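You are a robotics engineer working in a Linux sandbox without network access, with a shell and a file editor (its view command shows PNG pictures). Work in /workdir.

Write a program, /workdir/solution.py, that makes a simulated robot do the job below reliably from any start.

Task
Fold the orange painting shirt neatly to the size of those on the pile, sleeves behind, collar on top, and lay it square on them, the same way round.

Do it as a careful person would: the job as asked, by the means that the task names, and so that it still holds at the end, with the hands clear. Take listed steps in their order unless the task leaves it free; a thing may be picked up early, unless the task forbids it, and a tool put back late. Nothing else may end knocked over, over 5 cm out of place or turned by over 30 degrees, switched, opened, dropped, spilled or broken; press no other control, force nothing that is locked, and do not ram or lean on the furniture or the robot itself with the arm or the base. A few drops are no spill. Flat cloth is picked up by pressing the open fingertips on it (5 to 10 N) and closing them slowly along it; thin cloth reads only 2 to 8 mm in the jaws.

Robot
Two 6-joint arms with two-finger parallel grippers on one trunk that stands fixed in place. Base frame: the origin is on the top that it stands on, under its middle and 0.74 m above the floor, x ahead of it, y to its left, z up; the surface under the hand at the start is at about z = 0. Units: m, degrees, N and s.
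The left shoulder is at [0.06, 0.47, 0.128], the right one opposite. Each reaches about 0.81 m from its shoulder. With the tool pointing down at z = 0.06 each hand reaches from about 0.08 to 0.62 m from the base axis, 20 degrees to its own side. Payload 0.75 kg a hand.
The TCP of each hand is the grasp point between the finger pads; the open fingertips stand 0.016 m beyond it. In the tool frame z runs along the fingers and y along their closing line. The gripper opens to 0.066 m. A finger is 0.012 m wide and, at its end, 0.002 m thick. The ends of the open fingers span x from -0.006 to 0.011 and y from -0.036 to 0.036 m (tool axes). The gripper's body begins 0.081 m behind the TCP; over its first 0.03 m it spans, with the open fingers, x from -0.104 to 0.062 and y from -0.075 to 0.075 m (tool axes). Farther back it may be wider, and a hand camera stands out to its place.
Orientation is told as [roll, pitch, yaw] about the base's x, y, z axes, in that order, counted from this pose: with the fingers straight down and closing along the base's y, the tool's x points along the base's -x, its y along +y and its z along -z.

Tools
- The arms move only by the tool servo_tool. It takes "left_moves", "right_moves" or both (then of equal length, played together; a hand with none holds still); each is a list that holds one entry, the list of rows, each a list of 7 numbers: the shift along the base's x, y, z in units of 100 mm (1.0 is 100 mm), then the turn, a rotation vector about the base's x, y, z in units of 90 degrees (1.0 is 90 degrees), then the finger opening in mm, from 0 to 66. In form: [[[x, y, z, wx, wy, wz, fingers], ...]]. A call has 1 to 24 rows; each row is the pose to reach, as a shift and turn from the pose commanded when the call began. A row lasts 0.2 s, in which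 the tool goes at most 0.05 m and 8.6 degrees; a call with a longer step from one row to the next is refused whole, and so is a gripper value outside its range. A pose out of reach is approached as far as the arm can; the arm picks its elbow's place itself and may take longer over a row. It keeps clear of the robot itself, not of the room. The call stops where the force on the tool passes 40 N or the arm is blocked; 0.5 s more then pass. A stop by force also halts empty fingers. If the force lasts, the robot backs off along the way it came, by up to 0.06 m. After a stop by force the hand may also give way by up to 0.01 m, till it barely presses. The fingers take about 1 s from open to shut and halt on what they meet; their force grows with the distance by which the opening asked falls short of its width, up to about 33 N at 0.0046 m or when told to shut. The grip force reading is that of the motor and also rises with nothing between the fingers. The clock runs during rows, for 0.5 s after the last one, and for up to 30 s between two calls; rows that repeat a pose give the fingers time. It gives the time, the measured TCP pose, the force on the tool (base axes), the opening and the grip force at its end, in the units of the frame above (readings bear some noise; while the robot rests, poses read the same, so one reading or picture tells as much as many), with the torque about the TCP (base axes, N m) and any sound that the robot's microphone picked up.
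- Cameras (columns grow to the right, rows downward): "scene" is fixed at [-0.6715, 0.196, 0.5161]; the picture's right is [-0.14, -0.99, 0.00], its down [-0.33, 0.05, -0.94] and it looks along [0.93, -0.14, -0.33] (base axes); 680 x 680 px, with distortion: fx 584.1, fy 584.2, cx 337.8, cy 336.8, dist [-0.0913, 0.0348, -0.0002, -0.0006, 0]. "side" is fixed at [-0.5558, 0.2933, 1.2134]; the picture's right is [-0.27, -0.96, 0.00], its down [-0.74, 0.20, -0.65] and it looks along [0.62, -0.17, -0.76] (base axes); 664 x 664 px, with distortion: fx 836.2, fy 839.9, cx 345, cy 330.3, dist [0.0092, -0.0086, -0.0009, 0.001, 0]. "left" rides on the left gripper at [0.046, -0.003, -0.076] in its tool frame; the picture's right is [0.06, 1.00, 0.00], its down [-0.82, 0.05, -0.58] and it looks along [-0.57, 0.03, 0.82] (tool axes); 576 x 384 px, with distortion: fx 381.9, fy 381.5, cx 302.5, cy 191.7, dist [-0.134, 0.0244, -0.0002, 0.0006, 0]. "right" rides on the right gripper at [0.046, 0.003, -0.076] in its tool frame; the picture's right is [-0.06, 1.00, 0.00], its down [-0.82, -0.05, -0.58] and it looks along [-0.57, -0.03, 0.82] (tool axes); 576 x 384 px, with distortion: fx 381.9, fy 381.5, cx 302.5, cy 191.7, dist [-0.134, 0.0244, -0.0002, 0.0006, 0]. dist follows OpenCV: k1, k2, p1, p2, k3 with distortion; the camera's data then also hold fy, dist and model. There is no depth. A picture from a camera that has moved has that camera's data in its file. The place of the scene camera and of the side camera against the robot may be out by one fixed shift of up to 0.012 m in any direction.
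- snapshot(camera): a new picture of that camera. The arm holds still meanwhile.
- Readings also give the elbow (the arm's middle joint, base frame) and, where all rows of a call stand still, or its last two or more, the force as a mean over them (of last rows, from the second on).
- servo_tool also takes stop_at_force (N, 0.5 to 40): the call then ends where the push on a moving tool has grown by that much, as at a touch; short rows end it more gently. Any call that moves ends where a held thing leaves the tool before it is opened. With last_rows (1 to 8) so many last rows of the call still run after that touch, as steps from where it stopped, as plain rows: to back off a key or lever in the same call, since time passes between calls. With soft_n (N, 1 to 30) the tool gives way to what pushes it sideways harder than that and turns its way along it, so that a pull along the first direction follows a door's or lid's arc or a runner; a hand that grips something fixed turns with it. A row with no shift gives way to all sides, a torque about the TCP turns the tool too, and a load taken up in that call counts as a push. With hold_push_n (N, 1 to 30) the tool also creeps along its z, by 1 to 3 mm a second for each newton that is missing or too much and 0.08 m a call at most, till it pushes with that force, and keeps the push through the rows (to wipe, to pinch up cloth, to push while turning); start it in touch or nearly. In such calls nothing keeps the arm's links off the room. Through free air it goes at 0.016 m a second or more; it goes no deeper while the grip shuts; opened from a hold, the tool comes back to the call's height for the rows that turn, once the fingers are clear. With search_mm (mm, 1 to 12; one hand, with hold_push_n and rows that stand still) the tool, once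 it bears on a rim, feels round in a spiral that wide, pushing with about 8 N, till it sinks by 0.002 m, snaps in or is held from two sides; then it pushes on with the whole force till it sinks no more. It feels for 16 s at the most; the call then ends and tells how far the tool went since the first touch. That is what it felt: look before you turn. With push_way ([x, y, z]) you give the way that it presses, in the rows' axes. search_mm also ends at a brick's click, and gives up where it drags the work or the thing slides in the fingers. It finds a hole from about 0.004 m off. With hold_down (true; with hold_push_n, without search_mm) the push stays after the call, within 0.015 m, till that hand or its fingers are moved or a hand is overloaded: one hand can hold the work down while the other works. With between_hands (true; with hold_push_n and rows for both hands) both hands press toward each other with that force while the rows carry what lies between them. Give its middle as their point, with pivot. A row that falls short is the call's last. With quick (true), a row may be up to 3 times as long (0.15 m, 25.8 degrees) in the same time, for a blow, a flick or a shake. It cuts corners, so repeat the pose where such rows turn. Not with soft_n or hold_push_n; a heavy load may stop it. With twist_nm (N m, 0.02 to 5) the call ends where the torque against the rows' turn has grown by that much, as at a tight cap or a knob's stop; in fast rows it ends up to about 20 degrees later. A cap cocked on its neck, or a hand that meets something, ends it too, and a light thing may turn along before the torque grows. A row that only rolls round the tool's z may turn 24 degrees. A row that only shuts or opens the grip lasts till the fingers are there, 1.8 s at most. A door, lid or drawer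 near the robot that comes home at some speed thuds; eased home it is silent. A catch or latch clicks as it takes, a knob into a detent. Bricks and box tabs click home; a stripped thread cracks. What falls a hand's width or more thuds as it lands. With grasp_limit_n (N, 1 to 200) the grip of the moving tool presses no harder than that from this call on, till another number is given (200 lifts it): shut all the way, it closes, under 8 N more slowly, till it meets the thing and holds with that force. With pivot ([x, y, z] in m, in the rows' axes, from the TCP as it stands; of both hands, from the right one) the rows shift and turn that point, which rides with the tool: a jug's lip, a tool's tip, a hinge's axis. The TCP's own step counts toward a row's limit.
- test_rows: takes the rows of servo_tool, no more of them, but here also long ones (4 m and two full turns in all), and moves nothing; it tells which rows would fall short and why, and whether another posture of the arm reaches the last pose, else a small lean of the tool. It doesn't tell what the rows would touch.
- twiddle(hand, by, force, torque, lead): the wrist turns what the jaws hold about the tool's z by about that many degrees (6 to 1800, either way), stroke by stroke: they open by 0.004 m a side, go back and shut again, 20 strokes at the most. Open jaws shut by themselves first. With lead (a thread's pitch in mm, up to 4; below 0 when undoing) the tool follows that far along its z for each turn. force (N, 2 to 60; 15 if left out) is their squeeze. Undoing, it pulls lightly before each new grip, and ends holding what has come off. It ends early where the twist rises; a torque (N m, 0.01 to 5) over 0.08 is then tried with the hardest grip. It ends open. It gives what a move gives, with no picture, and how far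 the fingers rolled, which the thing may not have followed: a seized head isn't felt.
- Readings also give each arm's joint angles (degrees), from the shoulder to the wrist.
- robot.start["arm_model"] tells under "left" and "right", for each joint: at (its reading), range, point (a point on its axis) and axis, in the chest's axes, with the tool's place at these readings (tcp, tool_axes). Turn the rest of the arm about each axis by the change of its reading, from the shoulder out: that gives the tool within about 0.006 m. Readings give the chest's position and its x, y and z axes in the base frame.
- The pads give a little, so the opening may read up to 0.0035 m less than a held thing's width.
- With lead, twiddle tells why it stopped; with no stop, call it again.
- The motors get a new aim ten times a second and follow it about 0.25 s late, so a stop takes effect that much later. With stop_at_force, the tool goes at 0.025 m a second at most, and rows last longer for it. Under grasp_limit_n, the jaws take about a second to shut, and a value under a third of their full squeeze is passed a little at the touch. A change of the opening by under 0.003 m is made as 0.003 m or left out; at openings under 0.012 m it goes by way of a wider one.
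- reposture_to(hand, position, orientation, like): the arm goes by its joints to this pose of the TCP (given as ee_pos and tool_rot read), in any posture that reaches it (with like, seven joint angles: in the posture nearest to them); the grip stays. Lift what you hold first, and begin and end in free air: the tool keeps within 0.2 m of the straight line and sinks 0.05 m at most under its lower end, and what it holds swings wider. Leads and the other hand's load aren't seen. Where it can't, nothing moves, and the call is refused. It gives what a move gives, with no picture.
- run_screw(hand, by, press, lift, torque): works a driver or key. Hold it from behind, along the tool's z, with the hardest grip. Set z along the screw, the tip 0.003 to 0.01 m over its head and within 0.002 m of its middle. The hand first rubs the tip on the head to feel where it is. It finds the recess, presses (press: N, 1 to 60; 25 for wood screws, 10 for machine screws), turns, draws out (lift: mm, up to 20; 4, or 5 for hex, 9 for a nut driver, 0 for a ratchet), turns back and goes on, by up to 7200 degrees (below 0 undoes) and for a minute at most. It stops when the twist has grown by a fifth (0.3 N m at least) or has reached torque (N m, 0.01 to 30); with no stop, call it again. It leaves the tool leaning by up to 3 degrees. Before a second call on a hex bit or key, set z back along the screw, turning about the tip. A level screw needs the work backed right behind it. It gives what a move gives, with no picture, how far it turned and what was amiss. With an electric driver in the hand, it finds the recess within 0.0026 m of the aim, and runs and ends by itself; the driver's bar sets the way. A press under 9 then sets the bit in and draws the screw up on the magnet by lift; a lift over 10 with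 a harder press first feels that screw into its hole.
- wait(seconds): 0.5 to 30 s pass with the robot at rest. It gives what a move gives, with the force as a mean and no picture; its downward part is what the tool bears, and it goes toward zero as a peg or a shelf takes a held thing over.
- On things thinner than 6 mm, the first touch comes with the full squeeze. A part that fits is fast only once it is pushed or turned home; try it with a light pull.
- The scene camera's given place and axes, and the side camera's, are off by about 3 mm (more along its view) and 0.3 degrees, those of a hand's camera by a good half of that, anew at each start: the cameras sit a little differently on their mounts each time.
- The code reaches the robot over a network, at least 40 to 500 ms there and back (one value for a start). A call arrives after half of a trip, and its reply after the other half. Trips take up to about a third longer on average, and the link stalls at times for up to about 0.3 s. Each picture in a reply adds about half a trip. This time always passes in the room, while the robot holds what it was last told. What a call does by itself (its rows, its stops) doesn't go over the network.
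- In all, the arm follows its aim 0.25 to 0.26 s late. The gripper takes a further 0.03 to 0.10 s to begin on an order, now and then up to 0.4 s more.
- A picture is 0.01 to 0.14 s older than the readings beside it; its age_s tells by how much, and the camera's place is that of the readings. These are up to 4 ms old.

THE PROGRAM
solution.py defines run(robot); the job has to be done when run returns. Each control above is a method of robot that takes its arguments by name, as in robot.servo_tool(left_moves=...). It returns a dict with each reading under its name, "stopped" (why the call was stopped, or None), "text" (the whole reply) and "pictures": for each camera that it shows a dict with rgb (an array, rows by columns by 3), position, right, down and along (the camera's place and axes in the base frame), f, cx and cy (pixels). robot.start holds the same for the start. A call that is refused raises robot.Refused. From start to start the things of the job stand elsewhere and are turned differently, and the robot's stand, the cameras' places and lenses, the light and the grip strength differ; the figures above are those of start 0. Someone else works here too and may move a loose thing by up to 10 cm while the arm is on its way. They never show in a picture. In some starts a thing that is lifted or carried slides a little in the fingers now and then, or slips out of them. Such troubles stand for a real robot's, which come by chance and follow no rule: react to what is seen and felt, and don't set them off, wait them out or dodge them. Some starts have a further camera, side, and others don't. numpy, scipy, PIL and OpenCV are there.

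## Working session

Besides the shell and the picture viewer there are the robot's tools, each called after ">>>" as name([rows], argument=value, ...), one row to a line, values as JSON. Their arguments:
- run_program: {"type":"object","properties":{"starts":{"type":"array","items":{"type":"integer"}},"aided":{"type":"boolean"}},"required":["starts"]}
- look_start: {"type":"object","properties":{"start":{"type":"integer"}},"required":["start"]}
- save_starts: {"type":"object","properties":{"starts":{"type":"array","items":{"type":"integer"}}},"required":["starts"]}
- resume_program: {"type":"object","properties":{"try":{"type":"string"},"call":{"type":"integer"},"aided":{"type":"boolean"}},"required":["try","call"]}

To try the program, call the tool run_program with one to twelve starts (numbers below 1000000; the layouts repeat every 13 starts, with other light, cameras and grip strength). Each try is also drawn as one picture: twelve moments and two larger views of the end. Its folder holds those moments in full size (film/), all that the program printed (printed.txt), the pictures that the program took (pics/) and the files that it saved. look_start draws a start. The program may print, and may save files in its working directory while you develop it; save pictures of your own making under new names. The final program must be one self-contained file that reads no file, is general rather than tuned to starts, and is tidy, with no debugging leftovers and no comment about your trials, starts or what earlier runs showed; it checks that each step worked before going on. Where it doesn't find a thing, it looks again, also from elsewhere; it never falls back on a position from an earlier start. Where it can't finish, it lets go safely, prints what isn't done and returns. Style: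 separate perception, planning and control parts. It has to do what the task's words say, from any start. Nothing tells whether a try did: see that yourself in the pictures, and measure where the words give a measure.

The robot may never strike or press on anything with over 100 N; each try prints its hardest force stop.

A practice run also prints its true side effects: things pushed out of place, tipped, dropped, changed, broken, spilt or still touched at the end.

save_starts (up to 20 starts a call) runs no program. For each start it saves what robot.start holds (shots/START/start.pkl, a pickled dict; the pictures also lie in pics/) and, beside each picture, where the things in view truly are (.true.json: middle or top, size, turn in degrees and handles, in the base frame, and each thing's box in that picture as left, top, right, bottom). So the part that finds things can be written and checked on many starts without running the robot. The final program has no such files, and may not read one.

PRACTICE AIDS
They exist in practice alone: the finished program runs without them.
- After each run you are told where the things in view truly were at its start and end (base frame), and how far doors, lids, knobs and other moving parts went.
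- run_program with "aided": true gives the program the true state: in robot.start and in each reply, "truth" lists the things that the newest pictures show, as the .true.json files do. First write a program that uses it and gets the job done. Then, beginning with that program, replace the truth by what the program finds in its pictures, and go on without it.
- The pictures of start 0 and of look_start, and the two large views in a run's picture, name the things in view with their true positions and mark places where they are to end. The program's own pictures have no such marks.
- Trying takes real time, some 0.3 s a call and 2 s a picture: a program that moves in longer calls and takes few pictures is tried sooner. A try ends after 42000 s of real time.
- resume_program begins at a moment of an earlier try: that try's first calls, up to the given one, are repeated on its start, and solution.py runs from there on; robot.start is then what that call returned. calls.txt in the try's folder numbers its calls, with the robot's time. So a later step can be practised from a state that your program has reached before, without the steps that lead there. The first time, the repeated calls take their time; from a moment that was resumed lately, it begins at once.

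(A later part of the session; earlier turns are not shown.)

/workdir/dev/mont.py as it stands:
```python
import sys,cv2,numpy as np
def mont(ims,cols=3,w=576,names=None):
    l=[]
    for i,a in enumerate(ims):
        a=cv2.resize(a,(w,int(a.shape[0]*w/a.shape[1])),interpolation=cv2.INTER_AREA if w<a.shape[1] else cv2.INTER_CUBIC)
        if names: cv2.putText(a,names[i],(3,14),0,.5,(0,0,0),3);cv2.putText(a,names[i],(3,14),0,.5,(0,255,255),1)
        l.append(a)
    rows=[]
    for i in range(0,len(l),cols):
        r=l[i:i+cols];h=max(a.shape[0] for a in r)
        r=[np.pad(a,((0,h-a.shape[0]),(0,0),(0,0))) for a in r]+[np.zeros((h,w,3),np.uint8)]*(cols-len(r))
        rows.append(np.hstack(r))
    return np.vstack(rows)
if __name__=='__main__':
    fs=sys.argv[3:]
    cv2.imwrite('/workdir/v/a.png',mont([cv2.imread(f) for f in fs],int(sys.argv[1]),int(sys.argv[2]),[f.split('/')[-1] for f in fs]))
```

>>> run_program(starts=[0,2,3,9], aided=true)

```text
start 0: the program ran to its end; ended at 73 s after 70 calls; force stops 0; side effects: painting shirt is still touched; picture: runs/005_start0/film.png
truly, at the start (base frame, m): orange painting shirt middle [0.197, 0.194, 0.028], its own corners (two of the hem, then the upper outer ends) [[0.133, 0.184, 0.002], [0.195, 0.116, 0.002], [0.234, 0.104, 0.001], [0.123, 0.25, 0.001]], the middle of its top edge [0.297, 0.217, 0.002], 20% lying open; folded orange shirt middle [0.241, -0.158, 0.031], turned -83.0 degrees; folded orange shirt middle [0.253, -0.148, 0.01], turned -86.0 degrees
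truly, at the end (base frame, m): orange painting shirt middle [0.308, 0.141, 0.026], its own corners (two of the hem, then the upper outer ends) [[0.32, 0.21, 0.001], [0.287, 0.209, 0.004], [0.304, 0.109, 0.001], [0.347, 0.162, 0.001]], the middle of its top edge [0.385, 0.044, 0.018], 22% lying open; folded orange shirt middle [0.253, -0.148, 0.01], turned -86.0 degrees; folded orange shirt middle [0.241, -0.158, 0.031], turned -83.0 degrees
-0.1] rerr [0.1 0.1 0.2] F [2.2, 1.3, 2.4] w 0.066 0.1  []
dn l t=47.3 real=3.2 cmd [0.297 0.217 0.05 ] err [-0.8  0.3  4. ] rerr [ 0.4 -0.5  0.2] F [0.1, -0.4, 1.0] w 0.05 0.1  []
pinch l t=50.3 real=39.1 cmd [0.297 0.217 0.019] err [-0.2  0.2  1.4] rerr [ 0.4 -0.6  0.1] F [1.1, -1.1, 4.9] w 0.0045 33.3  []
lift l t=51.5 real=20.7 cmd [0.297 0.217 0.15 ] err [-2.5  2.9 -9.5] rerr [1.4 0.3 0.2] F [-0.5, 0.8, -3.2] w 0.0045 33.1  []
lift l t=54.6 real=47.1 cmd [0.33 0.08 0.58] err [ -0.6   9.7 -45.9] rerr [2.4 6.1 6.3] F [-1.6, 2.5, -3.5] w 0.0043 33.2  []
snap 33 scene  real=3.3
   TRUE {'centre': [0.319, 0.097, 0.333], 'top_z': 0.545, 'own_corners': [[0.335, 0.09, 0.109], [0.308, 0.116, 0.142], [0.334, 0.052, 0.349], [0.356, 0.056, 0.277]], 'lies_open': 0.1, 'neck': [0.339, 0.08, 0.517]}
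pre r t=56.7 real=25.8 cmd [ 0.2971 -0.0486  0.292 ] err [  3.6 -84.7   6.3] rerr [-12.5  10.5  -7. ] F [-1.0, 0.9, 0.7] w 0.066 0.1  []
snap 34 right  real=2.4
in r t=58.4 real=20.4 cmd [0.3609 0.0647 0.292 ] err [  2.9 -87.   -0.9] rerr [-13.2  11.   -6.4] F [-0.9, -4.2, 0.1] w 0.066 0.1  []
snap 35 right  real=2.3
close r t=60.2 real=26.7 cmd [0.3609 0.0647 0.292 ] err [  2.5 -86.    0.3] rerr [-13.1  10.7  -6.8] F [-0.8, -2.3, -1.0] w 0.0 25.7  []
snap 36 side  real=4.3
low l t=62.0 real=24.9 cmd [0.32 0.17 0.45] err [  2.1   6.6 -45.9] rerr [4.1 3.2 7. ] F [2.9, -3.0, 2.7] w 0.0043 33.1  []
open l t=63.6 real=21.9 cmd [0.32 0.17 0.45] err [  0.2   9.  -46.2] rerr [4.5 3.2 6.4] F [0.8, -2.0, 1.7] w 0.0655 0.1  []
swap l t=66.3 real=12.0 cmd [0.3  0.28 0.4 ] err [  0.4  -3.7 -35.7] rerr [3.4 3.9 4.2] F [2.1, -1.9, 1.5] w 0.0655 0.0  []
swap r t=66.3 real=12.0 cmd [0.33 0.   0.63] err [  9.6 -69.3 -48.1] rerr [-12.5   9.7  -6.8] F [-1.7, -1.0, -2.1] w 0.0 25.5  []
snap 37 scene  real=2.1
   TRUE {'centre': [0.304, 0.156, 0.027], 'top_z': 0.093, 'own_corners': [[0.319, 0.211, 0.002], [0.286, 0.209, 0.003], [0.308, 0.112, 0.001], [0.343, 0.168, 0.001]], 'lies_open': 0.24, 'neck': [0.384, 0.052, 0.017]}
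pre l t=68.7 real=4.9 cmd [0.2461 0.2014 0.0667] err [14.8 21.3 58. ] rerr [ 8.6 11.4  8.9] F [-0.3, -0.6, 1.3] w 0.0655 0.0  []
snap 38 left  real=1.0
in l t=70.7 real=10.0 cmd [0.3132 0.1045 0.0118] err [ 9.7 25.8 51.2] rerr [ 9.8 11.7  8.4] F [-1.9, 1.6, 0.9] w 0.0655 0.1  []
snap 39 left  real=2.7
close l t=73.1 real=40.8 cmd [0.3132 0.1045 0.0118] err [12.1 24.1 52.1] rerr [ 9.6 11.4  8.5] F [-1.2, 1.1, 1.8] w 0.0075 29.0  []
snap 40 side  real=5.4
T2 1798707890.52429

start 2: the program ran to its end; ended at 97 s after 70 calls; force stops 0; side effects: painting shirt is still touched; picture: runs/005_start2/film.png
truly, at the start (base frame, m): orange painting shirt middle [0.191, -0.222, 0.028], its own corners (two of the hem, then the upper outer ends) [[0.256, -0.231, 0.002], [0.216, -0.148, 0.002], [0.182, -0.126, 0.001], [0.246, -0.297, 0.001]], the middle of its top edge [0.09, -0.215, 0.002], 21% lying open; orange paint pot middle [0.349, 0.74, 0.024], turned -90.0 degrees; folded orange shirt middle [0.21, 0.25, 0.031], turned 77.0 degrees; black paint pot middle [0.275, 0.74, 0.024], turned -90.0 degrees; folded orange shirt middle [0.2, 0.25, 0.01], turned 74.0 degrees; blue paint pot middle [0.201, 0.74, 0.024], turned -90.0 degrees; purple paint pot middle [0.386, 0.81, 0.024], turned -90.0 degrees; yellow paint pot middle [0.238, 0.81, 0.024], turned -90.0 degrees; green paint pot middle [0.127, 0.74, 0.024], turned -90.0 degrees; red paint pot middle [0.164, 0.81, 0.024], turned -90.0 degrees
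truly, at the end (base frame, m): orange painting shirt middle [0.364, 0.049, 0.4], its own corners (two of the hem, then the upper outer ends) [[0.35, 0.069, 0.42], [0.438, 0.104, 0.276], [0.423, 0.033, 0.194], [0.364, 0.052, 0.414]], the middle of its top edge [0.303, 0.034, 0.325], 13% lying open; folded orange shirt middle [0.21, 0.25, 0.031], turned 77.0 degrees; folded orange shirt middle [0.2, 0.25, 0.01], turned 74.0 degrees
0.1  []
dn r t=62.8 real=3.9 cmd [ 0.09  -0.215  0.05 ] err [-1.3 -1.6  3.3] rerr [ 0.1 -0.5 -0. ] F [-1.0, 1.2, 1.0] w 0.0499 0.0  []
pinch r t=69.6 real=88.5 cmd [ 0.09  -0.215  0.019] err [-0.9 -2.4  1.2] rerr [-0.1 -0.6  0.2] F [-0.5, -0.6, 1.5] w 0.0044 11.7  []
lift r t=71.1 real=21.1 cmd [ 0.09  -0.215  0.15 ] err [ 0.2 -5.3 -5.9] rerr [-1.2 -0.6 -0.2] F [0.4, 0.6, -1.7] w 0.0044 11.7  []
lift r t=74.5 real=50.1 cmd [ 0.33 -0.08  0.58] err [-15.9  -7.1 -36.9] rerr [-2.3  4.6 -3.9] F [-0.7, -1.2, -3.6] w 0.0044 11.2  []
snap 33 scene  real=8.6
   TRUE {'centre': [0.327, -0.071, 0.385], 'top_z': 0.575, 'own_corners': [[0.309, -0.081, 0.165], [0.356, -0.065, 0.203], [0.295, -0.024, 0.406], [0.279, -0.084, 0.309]], 'lies_open': 0.1, 'neck': [0.32, -0.063, 0.548]}
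pre l t=77.1 real=32.6 cmd [0.2349 0.0276 0.324 ] err [25.8 80.4 -5.3] rerr [11.3  8.9  9.1] F [-0.8, 0.2, 0.8] w 0.066 0.1  []
snap 34 left  real=6.8
in l t=79.0 real=25.7 cmd [ 0.2827 -0.0933  0.324 ] err [ 25.   82.2 -14.9] rerr [12.4  8.6  8.8] F [0.4, 2.9, -0.2] w 0.066 0.1  []
snap 35 left  real=5.7
close l t=81.3 real=31.6 cmd [ 0.2827 -0.0933  0.324 ] err [ 26.   81.5 -14. ] rerr [12.4  8.7  9.1] F [-0.3, 2.7, -0.4] w 0.0022 33.0  []
snap 36 side  real=7.9
low r t=83.7 real=35.8 cmd [ 0.32 -0.17  0.45] err [-14.5  -5.4 -36.9] rerr [-3.4  2.8 -4.7] F [2.7, 3.1, 3.9] w 0.0044 10.7  []
open r t=85.5 real=30.6 cmd [ 0.32 -0.17  0.45] err [-16.1  -7.1 -38. ] rerr [-3.5  3.  -4.1] F [2.4, 2.0, 3.3] w 0.0653 0.2  []
swap r t=88.5 real=40.6 cmd [ 0.3  -0.28  0.4 ] err [-16.7  -8.5 -32.8] rerr [-2.7  3.8 -4.1] F [1.2, 1.7, 3.2] w 0.0653 0.0  []
swap l t=88.5 real=40.6 cmd [0.33 0.   0.63] err [ 21.9  65.5 -47.9] rerr [11.   9.2  8. ] F [-0.1, 1.5, -2.4] w 0.0022 32.7  []
snap 37 scene  real=5.0
   TRUE {'centre': [0.363, 0.048, 0.4], 'top_z': 0.596, 'own_corners': [[0.35, 0.068, 0.42], [0.437, 0.102, 0.275], [0.42, 0.028, 0.193], [0.364, 0.052, 0.413]], 'lies_open': 0.13, 'neck': [0.302, 0.035, 0.325]}
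pre r t=91.9 real=27.5 cmd [ 0.3497 -0.0693  0.208 ] err [-34.  -79.8  32.1] rerr [-14.4  18.8  -7.3] F [0.3, 0.7, -0.7] w 0.0653 0.1  []
snap 38 right  real=4.1
in r t=93.8 real=13.3 cmd [0.4259 0.0361 0.208 ] err [-38.3 -82.5  21.5] rerr [-15.8  18.6  -7. ] F [-1.7, -3.2, 0.1] w 0.0653 0.1  []
snap 39 right  real=3.0
close r t=96.1 real=13.8 cmd [0.4259 0.0361 0.208 ] err [-36.8 -81.2  23. ] rerr [-15.5  19.1  -6.8] F [-1.8, -1.5, 1.0] w 0.0 25.5  []
snap 40 side  real=3.9
T2 1798708049.0494251

start 3: the program ran to its end; ended at 81 s after 70 calls; force stops 0; side effects: painting shirt is still touched; picture: runs/005_start3/film.png
truly, at the start (base frame, m): orange painting shirt middle [0.189, 0.07, 0.028], its own corners (two of the hem, then the upper outer ends) [[0.124, 0.071, 0.002], [0.173, -0.006, 0.002], [0.21, -0.025, 0.001], [0.126, 0.138, 0.001]], the middle of its top edge [0.291, 0.074, 0.002], 20% lying open; folded orange shirt middle [0.29, -0.299, 0.031], turned -64.0 degrees; folded orange shirt middle [0.297, -0.294, 0.01], turned -66.0 degrees; green paint pot middle [0.273, -0.84, 0.024], turned 90.0 degrees
truly, at the end (base frame, m): orange painting shirt middle [0.313, 0.128, 0.021], its own corners (two of the hem, then the upper outer ends) [[0.304, 0.175, 0.002], [0.291, 0.22, 0.002], [0.298, 0.076, 0.001], [0.354, 0.154, 0.003]], the middle of its top edge [0.425, 0.053, 0.009], 22% lying open; folded orange shirt middle [0.297, -0.294, 0.01], turned -66.0 degrees; folded orange shirt middle [0.29, -0.299, 0.031], turned -64.0 degrees
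.6 -0.4] rerr [-0.2  0.5 -0.2] F [2.0, 1.4, 2.0] w 0.066 0.1  []
dn l t=51.6 real=5.5 cmd [0.291 0.074 0.05 ] err [-1.2  0.7  1.7] rerr [ 0.3 -0.5 -0.1] F [-0.1, -0.3, 0.9] w 0.0499 0.0  []
pinch l t=55.0 real=41.3 cmd [0.291 0.074 0.019] err [-1.9  2.1 -0.5] rerr [ 0.3 -0.4  0.1] F [1.1, 1.2, 2.3] w 0.0051 29.5  []
lift l t=56.4 real=24.8 cmd [0.291 0.074 0.15 ] err [ -1.7   1.3 -16. ] rerr [1.8 0.4 0.1] F [0.7, -0.8, -2.6] w 0.0048 29.7  []
lift l t=59.7 real=52.0 cmd [0.33 0.08 0.58] err [ -3.8  -4.1 -56.9] rerr [3.3 7.5 6.6] F [-1.4, 1.1, -3.0] w 0.0048 29.8  []
snap 33 scene  real=5.8
   TRUE {'centre': [0.303, 0.096, 0.347], 'top_z': 0.541, 'own_corners': [[0.297, 0.079, 0.127], [0.297, 0.129, 0.16], [0.323, 0.038, 0.354], [0.361, 0.075, 0.279]], 'lies_open': 0.1, 'neck': [0.333, 0.065, 0.517]}
pre r t=62.4 real=28.3 cmd [ 0.303 -0.03   0.294] err [  0.3 -92.2   5.9] rerr [-12.5  10.3  -7.3] F [-0.7, 1.3, 1.1] w 0.066 0.1  []
snap 34 right  real=3.3
in r t=64.2 real=16.8 cmd [0.3658 0.0838 0.294 ] err [ -2.  -95.   -4.6] rerr [-13.4  10.5  -7.3] F [-1.6, -3.2, 0.1] w 0.066 0.0  []
snap 35 right  real=3.3
close r t=66.2 real=26.1 cmd [0.3658 0.0838 0.294 ] err [ -0.5 -93.9  -3.1] rerr [-13.5  10.4  -7.5] F [-1.9, -1.0, -0.2] w 0.0 20.5  []
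snap 36 side  real=5.1
low l t=68.5 real=29.3 cmd [0.32 0.17 0.45] err [ -0.8  -5.6 -60.1] rerr [5.7 4.4 8. ] F [2.8, -4.0, 1.7] w 0.0048 30.2  []
open l t=70.1 real=22.1 cmd [0.32 0.17 0.45] err [ -2.7  -4.1 -60.5] rerr [6.1 4.5 7.4] F [3.0, -3.4, 3.1] w 0.066 0.0  []
swap l t=72.9 real=8.9 cmd [0.3  0.28 0.4 ] err [ -4.3  -1.6 -55.2] rerr [4.4 5.7 7. ] F [1.6, -1.9, 1.7] w 0.066 0.0  []
swap r t=72.9 real=8.9 cmd [0.33 0.   0.63] err [  4.6 -79.1 -44.1] rerr [-12.9   9.6  -7.4] F [-1.6, -2.8, -3.5] w 0.0 20.7  []
snap 37 scene  real=1.9
   TRUE {'centre': [0.294, 0.164, 0.029], 'top_z': 0.086, 'own_corners': [[0.3, 0.181, 0.002], [0.284, 0.223, 0.001], [0.293, 0.091, 0.001], [0.344, 0.175, 0.001]], 'lies_open': 0.19, 'neck': [0.39, 0.137, 0.02]}
pre l t=75.8 real=4.2 cmd [0.236  0.1836 0.0667] err [12.7 27.  38.2] rerr [10.2 13.5 12. ] F [0.1, -1.6, 0.2] w 0.066 0.0  []
snap 38 left  real=1.0
in l t=77.8 real=18.2 cmd [0.2977 0.0833 0.0118] err [ 8.2 32.  32.6] rerr [11.1 13.9 11.7] F [-1.2, 1.7, 2.4] w 0.066 0.1  []
snap 39 left  real=5.6
close l t=80.6 real=53.1 cmd [0.2977 0.0833 0.0118] err [ 8.7 29.4 33.4] rerr [10.8 13.5 11.3] F [-1.6, 1.7, 1.6] w 0.0085 29.7  []
snap 40 side  real=7.7
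T2 1798707923.8304298

start 9: the program ran to its end; ended at 64 s after 70 calls; force stops 0; side effects: painting shirt is still touched; picture: runs/005_start9/film.png
truly, at the start (base frame, m): orange painting shirt middle [0.199, 0.123, 0.028], its own corners (two of the hem, then the upper outer ends) [[0.135, 0.138, 0.002], [0.168, 0.052, 0.002], [0.199, 0.026, 0.001], [0.151, 0.203, 0.001]], the middle of its top edge [0.3, 0.106, 0.002], 21% lying open; folded orange shirt middle [0.279, -0.297, 0.031], turned -108.0 degrees; folded orange shirt middle [0.288, -0.296, 0.01], turned -110.0 degrees; green paint pot middle [0.273, -0.84, 0.024], turned 90.0 degrees
truly, at the end (base frame, m): orange painting shirt middle [0.298, 0.133, 0.022], its own corners (two of the hem, then the upper outer ends) [[0.319, 0.204, 0.003], [0.277, 0.218, 0.002], [0.29, 0.108, 0.001], [0.342, 0.17, 0.001]], the middle of its top edge [0.373, 0.064, 0.009], 25% lying open; folded orange shirt middle [0.288, -0.296, 0.01], turned -110.0 degrees; folded orange shirt middle [0.279, -0.297, 0.031], turned -108.0 degrees
r [-0.   0.5  0.1] F [2.0, 1.5, 1.8] w 0.066 0.0  []
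dn l t=40.1 real=5.1 cmd [0.3   0.106 0.05 ] err [-1.8  1.9  1.6] rerr [ 0.  -0.5 -0.1] F [0.2, -1.0, 1.0] w 0.0499 0.1  []
pinch l t=42.5 real=31.9 cmd [0.3   0.106 0.019] err [-1.9  1.4 -0.3] rerr [ 0.2 -0.3 -0.1] F [0.0, -0.6, 3.3] w 0.0046 29.0  []
lift l t=43.7 real=17.0 cmd [0.3   0.106 0.15 ] err [ -2.8   2.3 -14.7] rerr [ 1.6  0.5 -0.2] F [-0.2, -1.0, -2.9] w 0.0045 29.0  []
lift l t=46.4 real=37.9 cmd [0.33 0.08 0.58] err [ -2.7   0.3 -54.9] rerr [4.1 6.5 5. ] F [-0.4, 1.0, -1.0] w 0.0043 28.9  []
snap 33 scene  real=2.0
   TRUE {'centre': [0.312, 0.097, 0.33], 'top_z': 0.537, 'own_corners': [[0.319, 0.095, 0.104], [0.313, 0.117, 0.135], [0.326, 0.042, 0.336], [0.357, 0.049, 0.275]], 'lies_open': 0.1, 'neck': [0.337, 0.072, 0.515]}
pre r t=48.2 real=24.7 cmd [ 0.2974 -0.0552  0.29  ] err [  4. -82.   7.] rerr [-13.   10.3  -6.9] F [0.0, 0.5, 1.4] w 0.066 0.1  []
snap 34 right  real=1.6
in r t=49.7 real=16.8 cmd [0.362  0.0577 0.29  ] err [  5.2 -83.6  -2.4] rerr [-13.5  11.8  -6.6] F [-0.8, -2.9, -0.5] w 0.066 0.1  []
snap 35 right  real=1.7
close r t=51.4 real=18.3 cmd [0.362  0.0577 0.29  ] err [  5.6 -83.3  -0.8] rerr [-13.5  10.6  -6.9] F [-0.3, -1.6, 0.6] w 0.0 22.4  []
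snap 36 side  real=2.1
low l t=53.1 real=19.7 cmd [0.32 0.17 0.45] err [  1.    0.3 -55.2] rerr [5.7 4.1 6. ] F [1.7, -3.1, 3.4] w 0.0043 28.9  []
open l t=54.7 real=20.9 cmd [0.32 0.17 0.45] err [ -1.6   2.6 -56.2] rerr [6.1 4.3 5.6] F [-0.2, 0.7, -1.8] w 0.0658 0.1  []
swap l t=57.4 real=13.6 cmd [0.3  0.28 0.4 ] err [ -0.3 -12.3 -46.8] rerr [4.7 5.5 3.3] F [2.3, -1.9, 1.4] w 0.0658 0.0  []
swap r t=57.4 real=13.6 cmd [0.33 0.   0.63] err [  8.5 -69.7 -50.1] rerr [-13.   10.1  -6.7] F [-0.5, 0.0, -0.2] w 0.0 22.6  []
snap 37 scene  real=1.6
   TRUE {'centre': [0.292, 0.153, 0.025], 'top_z': 0.082, 'own_corners': [[0.319, 0.204, 0.002], [0.278, 0.219, 0.002], [0.292, 0.107, 0.001], [0.339, 0.172, 0.001]], 'lies_open': 0.23, 'neck': [0.364, 0.073, 0.008]}
pre l t=59.6 real=3.6 cmd [0.2334 0.1986 0.0667] err [17.5 13.9 48. ] rerr [10.8 11.8  8.8] F [0.7, -0.1, 1.3] w 0.0658 0.1  []
snap 38 left  real=0.8
in l t=61.5 real=11.8 cmd [0.2969 0.0994 0.0118] err [12.1 16.3 42.6] rerr [11.9 11.9  8.3] F [-1.7, 1.7, 1.2] w 0.0658 0.1  []
snap 39 left  real=2.0
close l t=64.2 real=41.6 cmd [0.2969 0.0994 0.0118] err [13.2 13.9 42.4] rerr [11.6 11.6  8. ] F [0.0, 1.8, -0.2] w 0.0045 28.9  []
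snap 40 side  real=4.0
T2 1798707831.033705
```

```bash
cd /workdir; for i in 0 2 3 9; do grep -E '^T[0-9]' runs/005_start$i/printed.txt | tr '\n' ' '; echo; done; grep '^j' runs/005_start0/printed.txt | cut -c1-140 | head -12; tail -22 runs/005_start2/calls.txt | tr '\n' ';'; python3 - <<'EOF'
import pickle,glob
for i in (0,2,3,9):
  for f in sorted(glob.glob(f'runs/005_start{i}/r0*.pkl'))[::2]:
    o=pickle.load(open(f,'rb'))
    x=[l for l in o['text'].split('\n') if not l.startswith(('left_','right_','clock','chest','left joints','right joints'))]
    if x: print(f,x)
EOF
python3 dev/mont.py 6 320 $(ls runs/005_start0/pics/*.png | grep -v 000_ | head -36)
```

```text
T0 1798707476.2135332 T1 1798707559.4317412 T2 1798707890.52429 
T0 1798707477.5631626 T1 1798707581.0591342 T2 1798708049.0494251 
T0 1798707469.679419 T1 1798707553.7344267 T2 1798707923.8304298 
T0 1798707476.4793289 T1 1798707547.6334846 T2 1798707831.033705 
j l t=2.6 real=3.2 cmd [0.2028 0.2381 0.4193] err [2.7 2.7 0.4] rerr [0.2 0.3 0.8] F [-2.6, 1.1, -4.0] w 0.066 0.1  []
j r t=2.6 real=3.2 cmd [ 0.2106 -0.2901  0.3318] err [ 2.4 -2.2 -1.4] rerr [-0.8  0.4 -0.6] F [-1.0, -1.0, -2.6] w 0.066 0.0  []
j l t=4.8 real=2.4 cmd [0.1713 0.1306 0.4474] err [ 2.8  0.7 -3.2] rerr [ 1.2 -0.1  0.7] F [-1.9, 2.1, -3.9] w 0.066 0.0  []
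j r t=4.8 real=2.4 cmd [ 0.2087 -0.1827  0.2179] err [ 1.8 -1.2  0.1] rerr [-1.5  0.2 -0. ] F [1.7, 1.1, 0.2] w 0.066 0.1  []
j l t=7.6 real=3.4 cmd [0.1793 0.2262 0.3935] err [ 0.9 -1.8 -0.4] rerr [ 1.4  0.4 -0.6] F [1.4, -0.7, 3.0] w 0.066 0.1  []
j r t=7.6 real=3.4 cmd [ 0.2333 -0.2642  0.4058] err [ 2.7 -0.1  0.2] rerr [-1.1 -0.2 -0.7] F [-2.7, -0.9, -3.4] w 0.066 0.1  []
j l t=10.0 real=2.5 cmd [0.251  0.1988 0.4917] err [ 2.  -0.8 -3.2] rerr [ 1.4  0.8 -0.3] F [-1.5, 0.8, -4.5] w 0.066 0.1  []
j r t=10.0 real=2.5 cmd [ 0.3563 -0.1401  0.2691] err [ 0.7 -2.7 -0.7] rerr [-1.7  0.9  0.6] F [-4.1, -2.5, -1.7] w 0.066 0.1  []
j l t=12.2 real=2.3 cmd [0.1828 0.1322 0.461 ] err [ 2.4 -3.2 -3.1] rerr [2.  0.7 0.3] F [1.9, -2.0, 3.5] w 0.066 0.1  []
j r t=12.2 real=2.3 cmd [ 0.1932 -0.2574  0.3207] err [ 1.9 -0.1  2.8] rerr [-1.4  0.6 -0.2] F [0.9, 0.3, 2.1] w 0.066 0.1  []
j l t=14.2 real=2.2 cmd [0.294  0.1404 0.4751] err [ 0.9  0.6 -5.4] rerr [ 1.5  1.  -0. ] F [-2.3, 1.7, -3.8] w 0.066 0.0  []
j r t=14.2 real=2.2 cmd [ 0.2564 -0.2452  0.3879] err [ 0.4 -1.8 -0.9] rerr [-1.4  0.4 -0.3] F [-3.2, 0.1, -3.5] w 0.066 0.0  []
49 61.0 s servo_tool;50 62.8 s servo_tool;51 69.6 s servo_tool;52 71.1 s servo_tool;53 74.5 s servo_tool;54 74.9 s snapshot;55 77.1 s servo_tool;56 77.4 s snapshot;57 79.0 s servo_tool;58 79.3 s snapshot;59 81.3 s servo_tool;60 81.7 s snapshot;61 83.7 s servo_tool;62 85.5 s servo_tool;63 88.5 s servo_tool;64 88.8 s snapshot;65 91.9 s servo_tool;66 92.2 s snapshot;67 93.8 s servo_tool;68 94.2 s snapshot;69 96.1 s servo_tool;70 96.5 s snapshot;
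```

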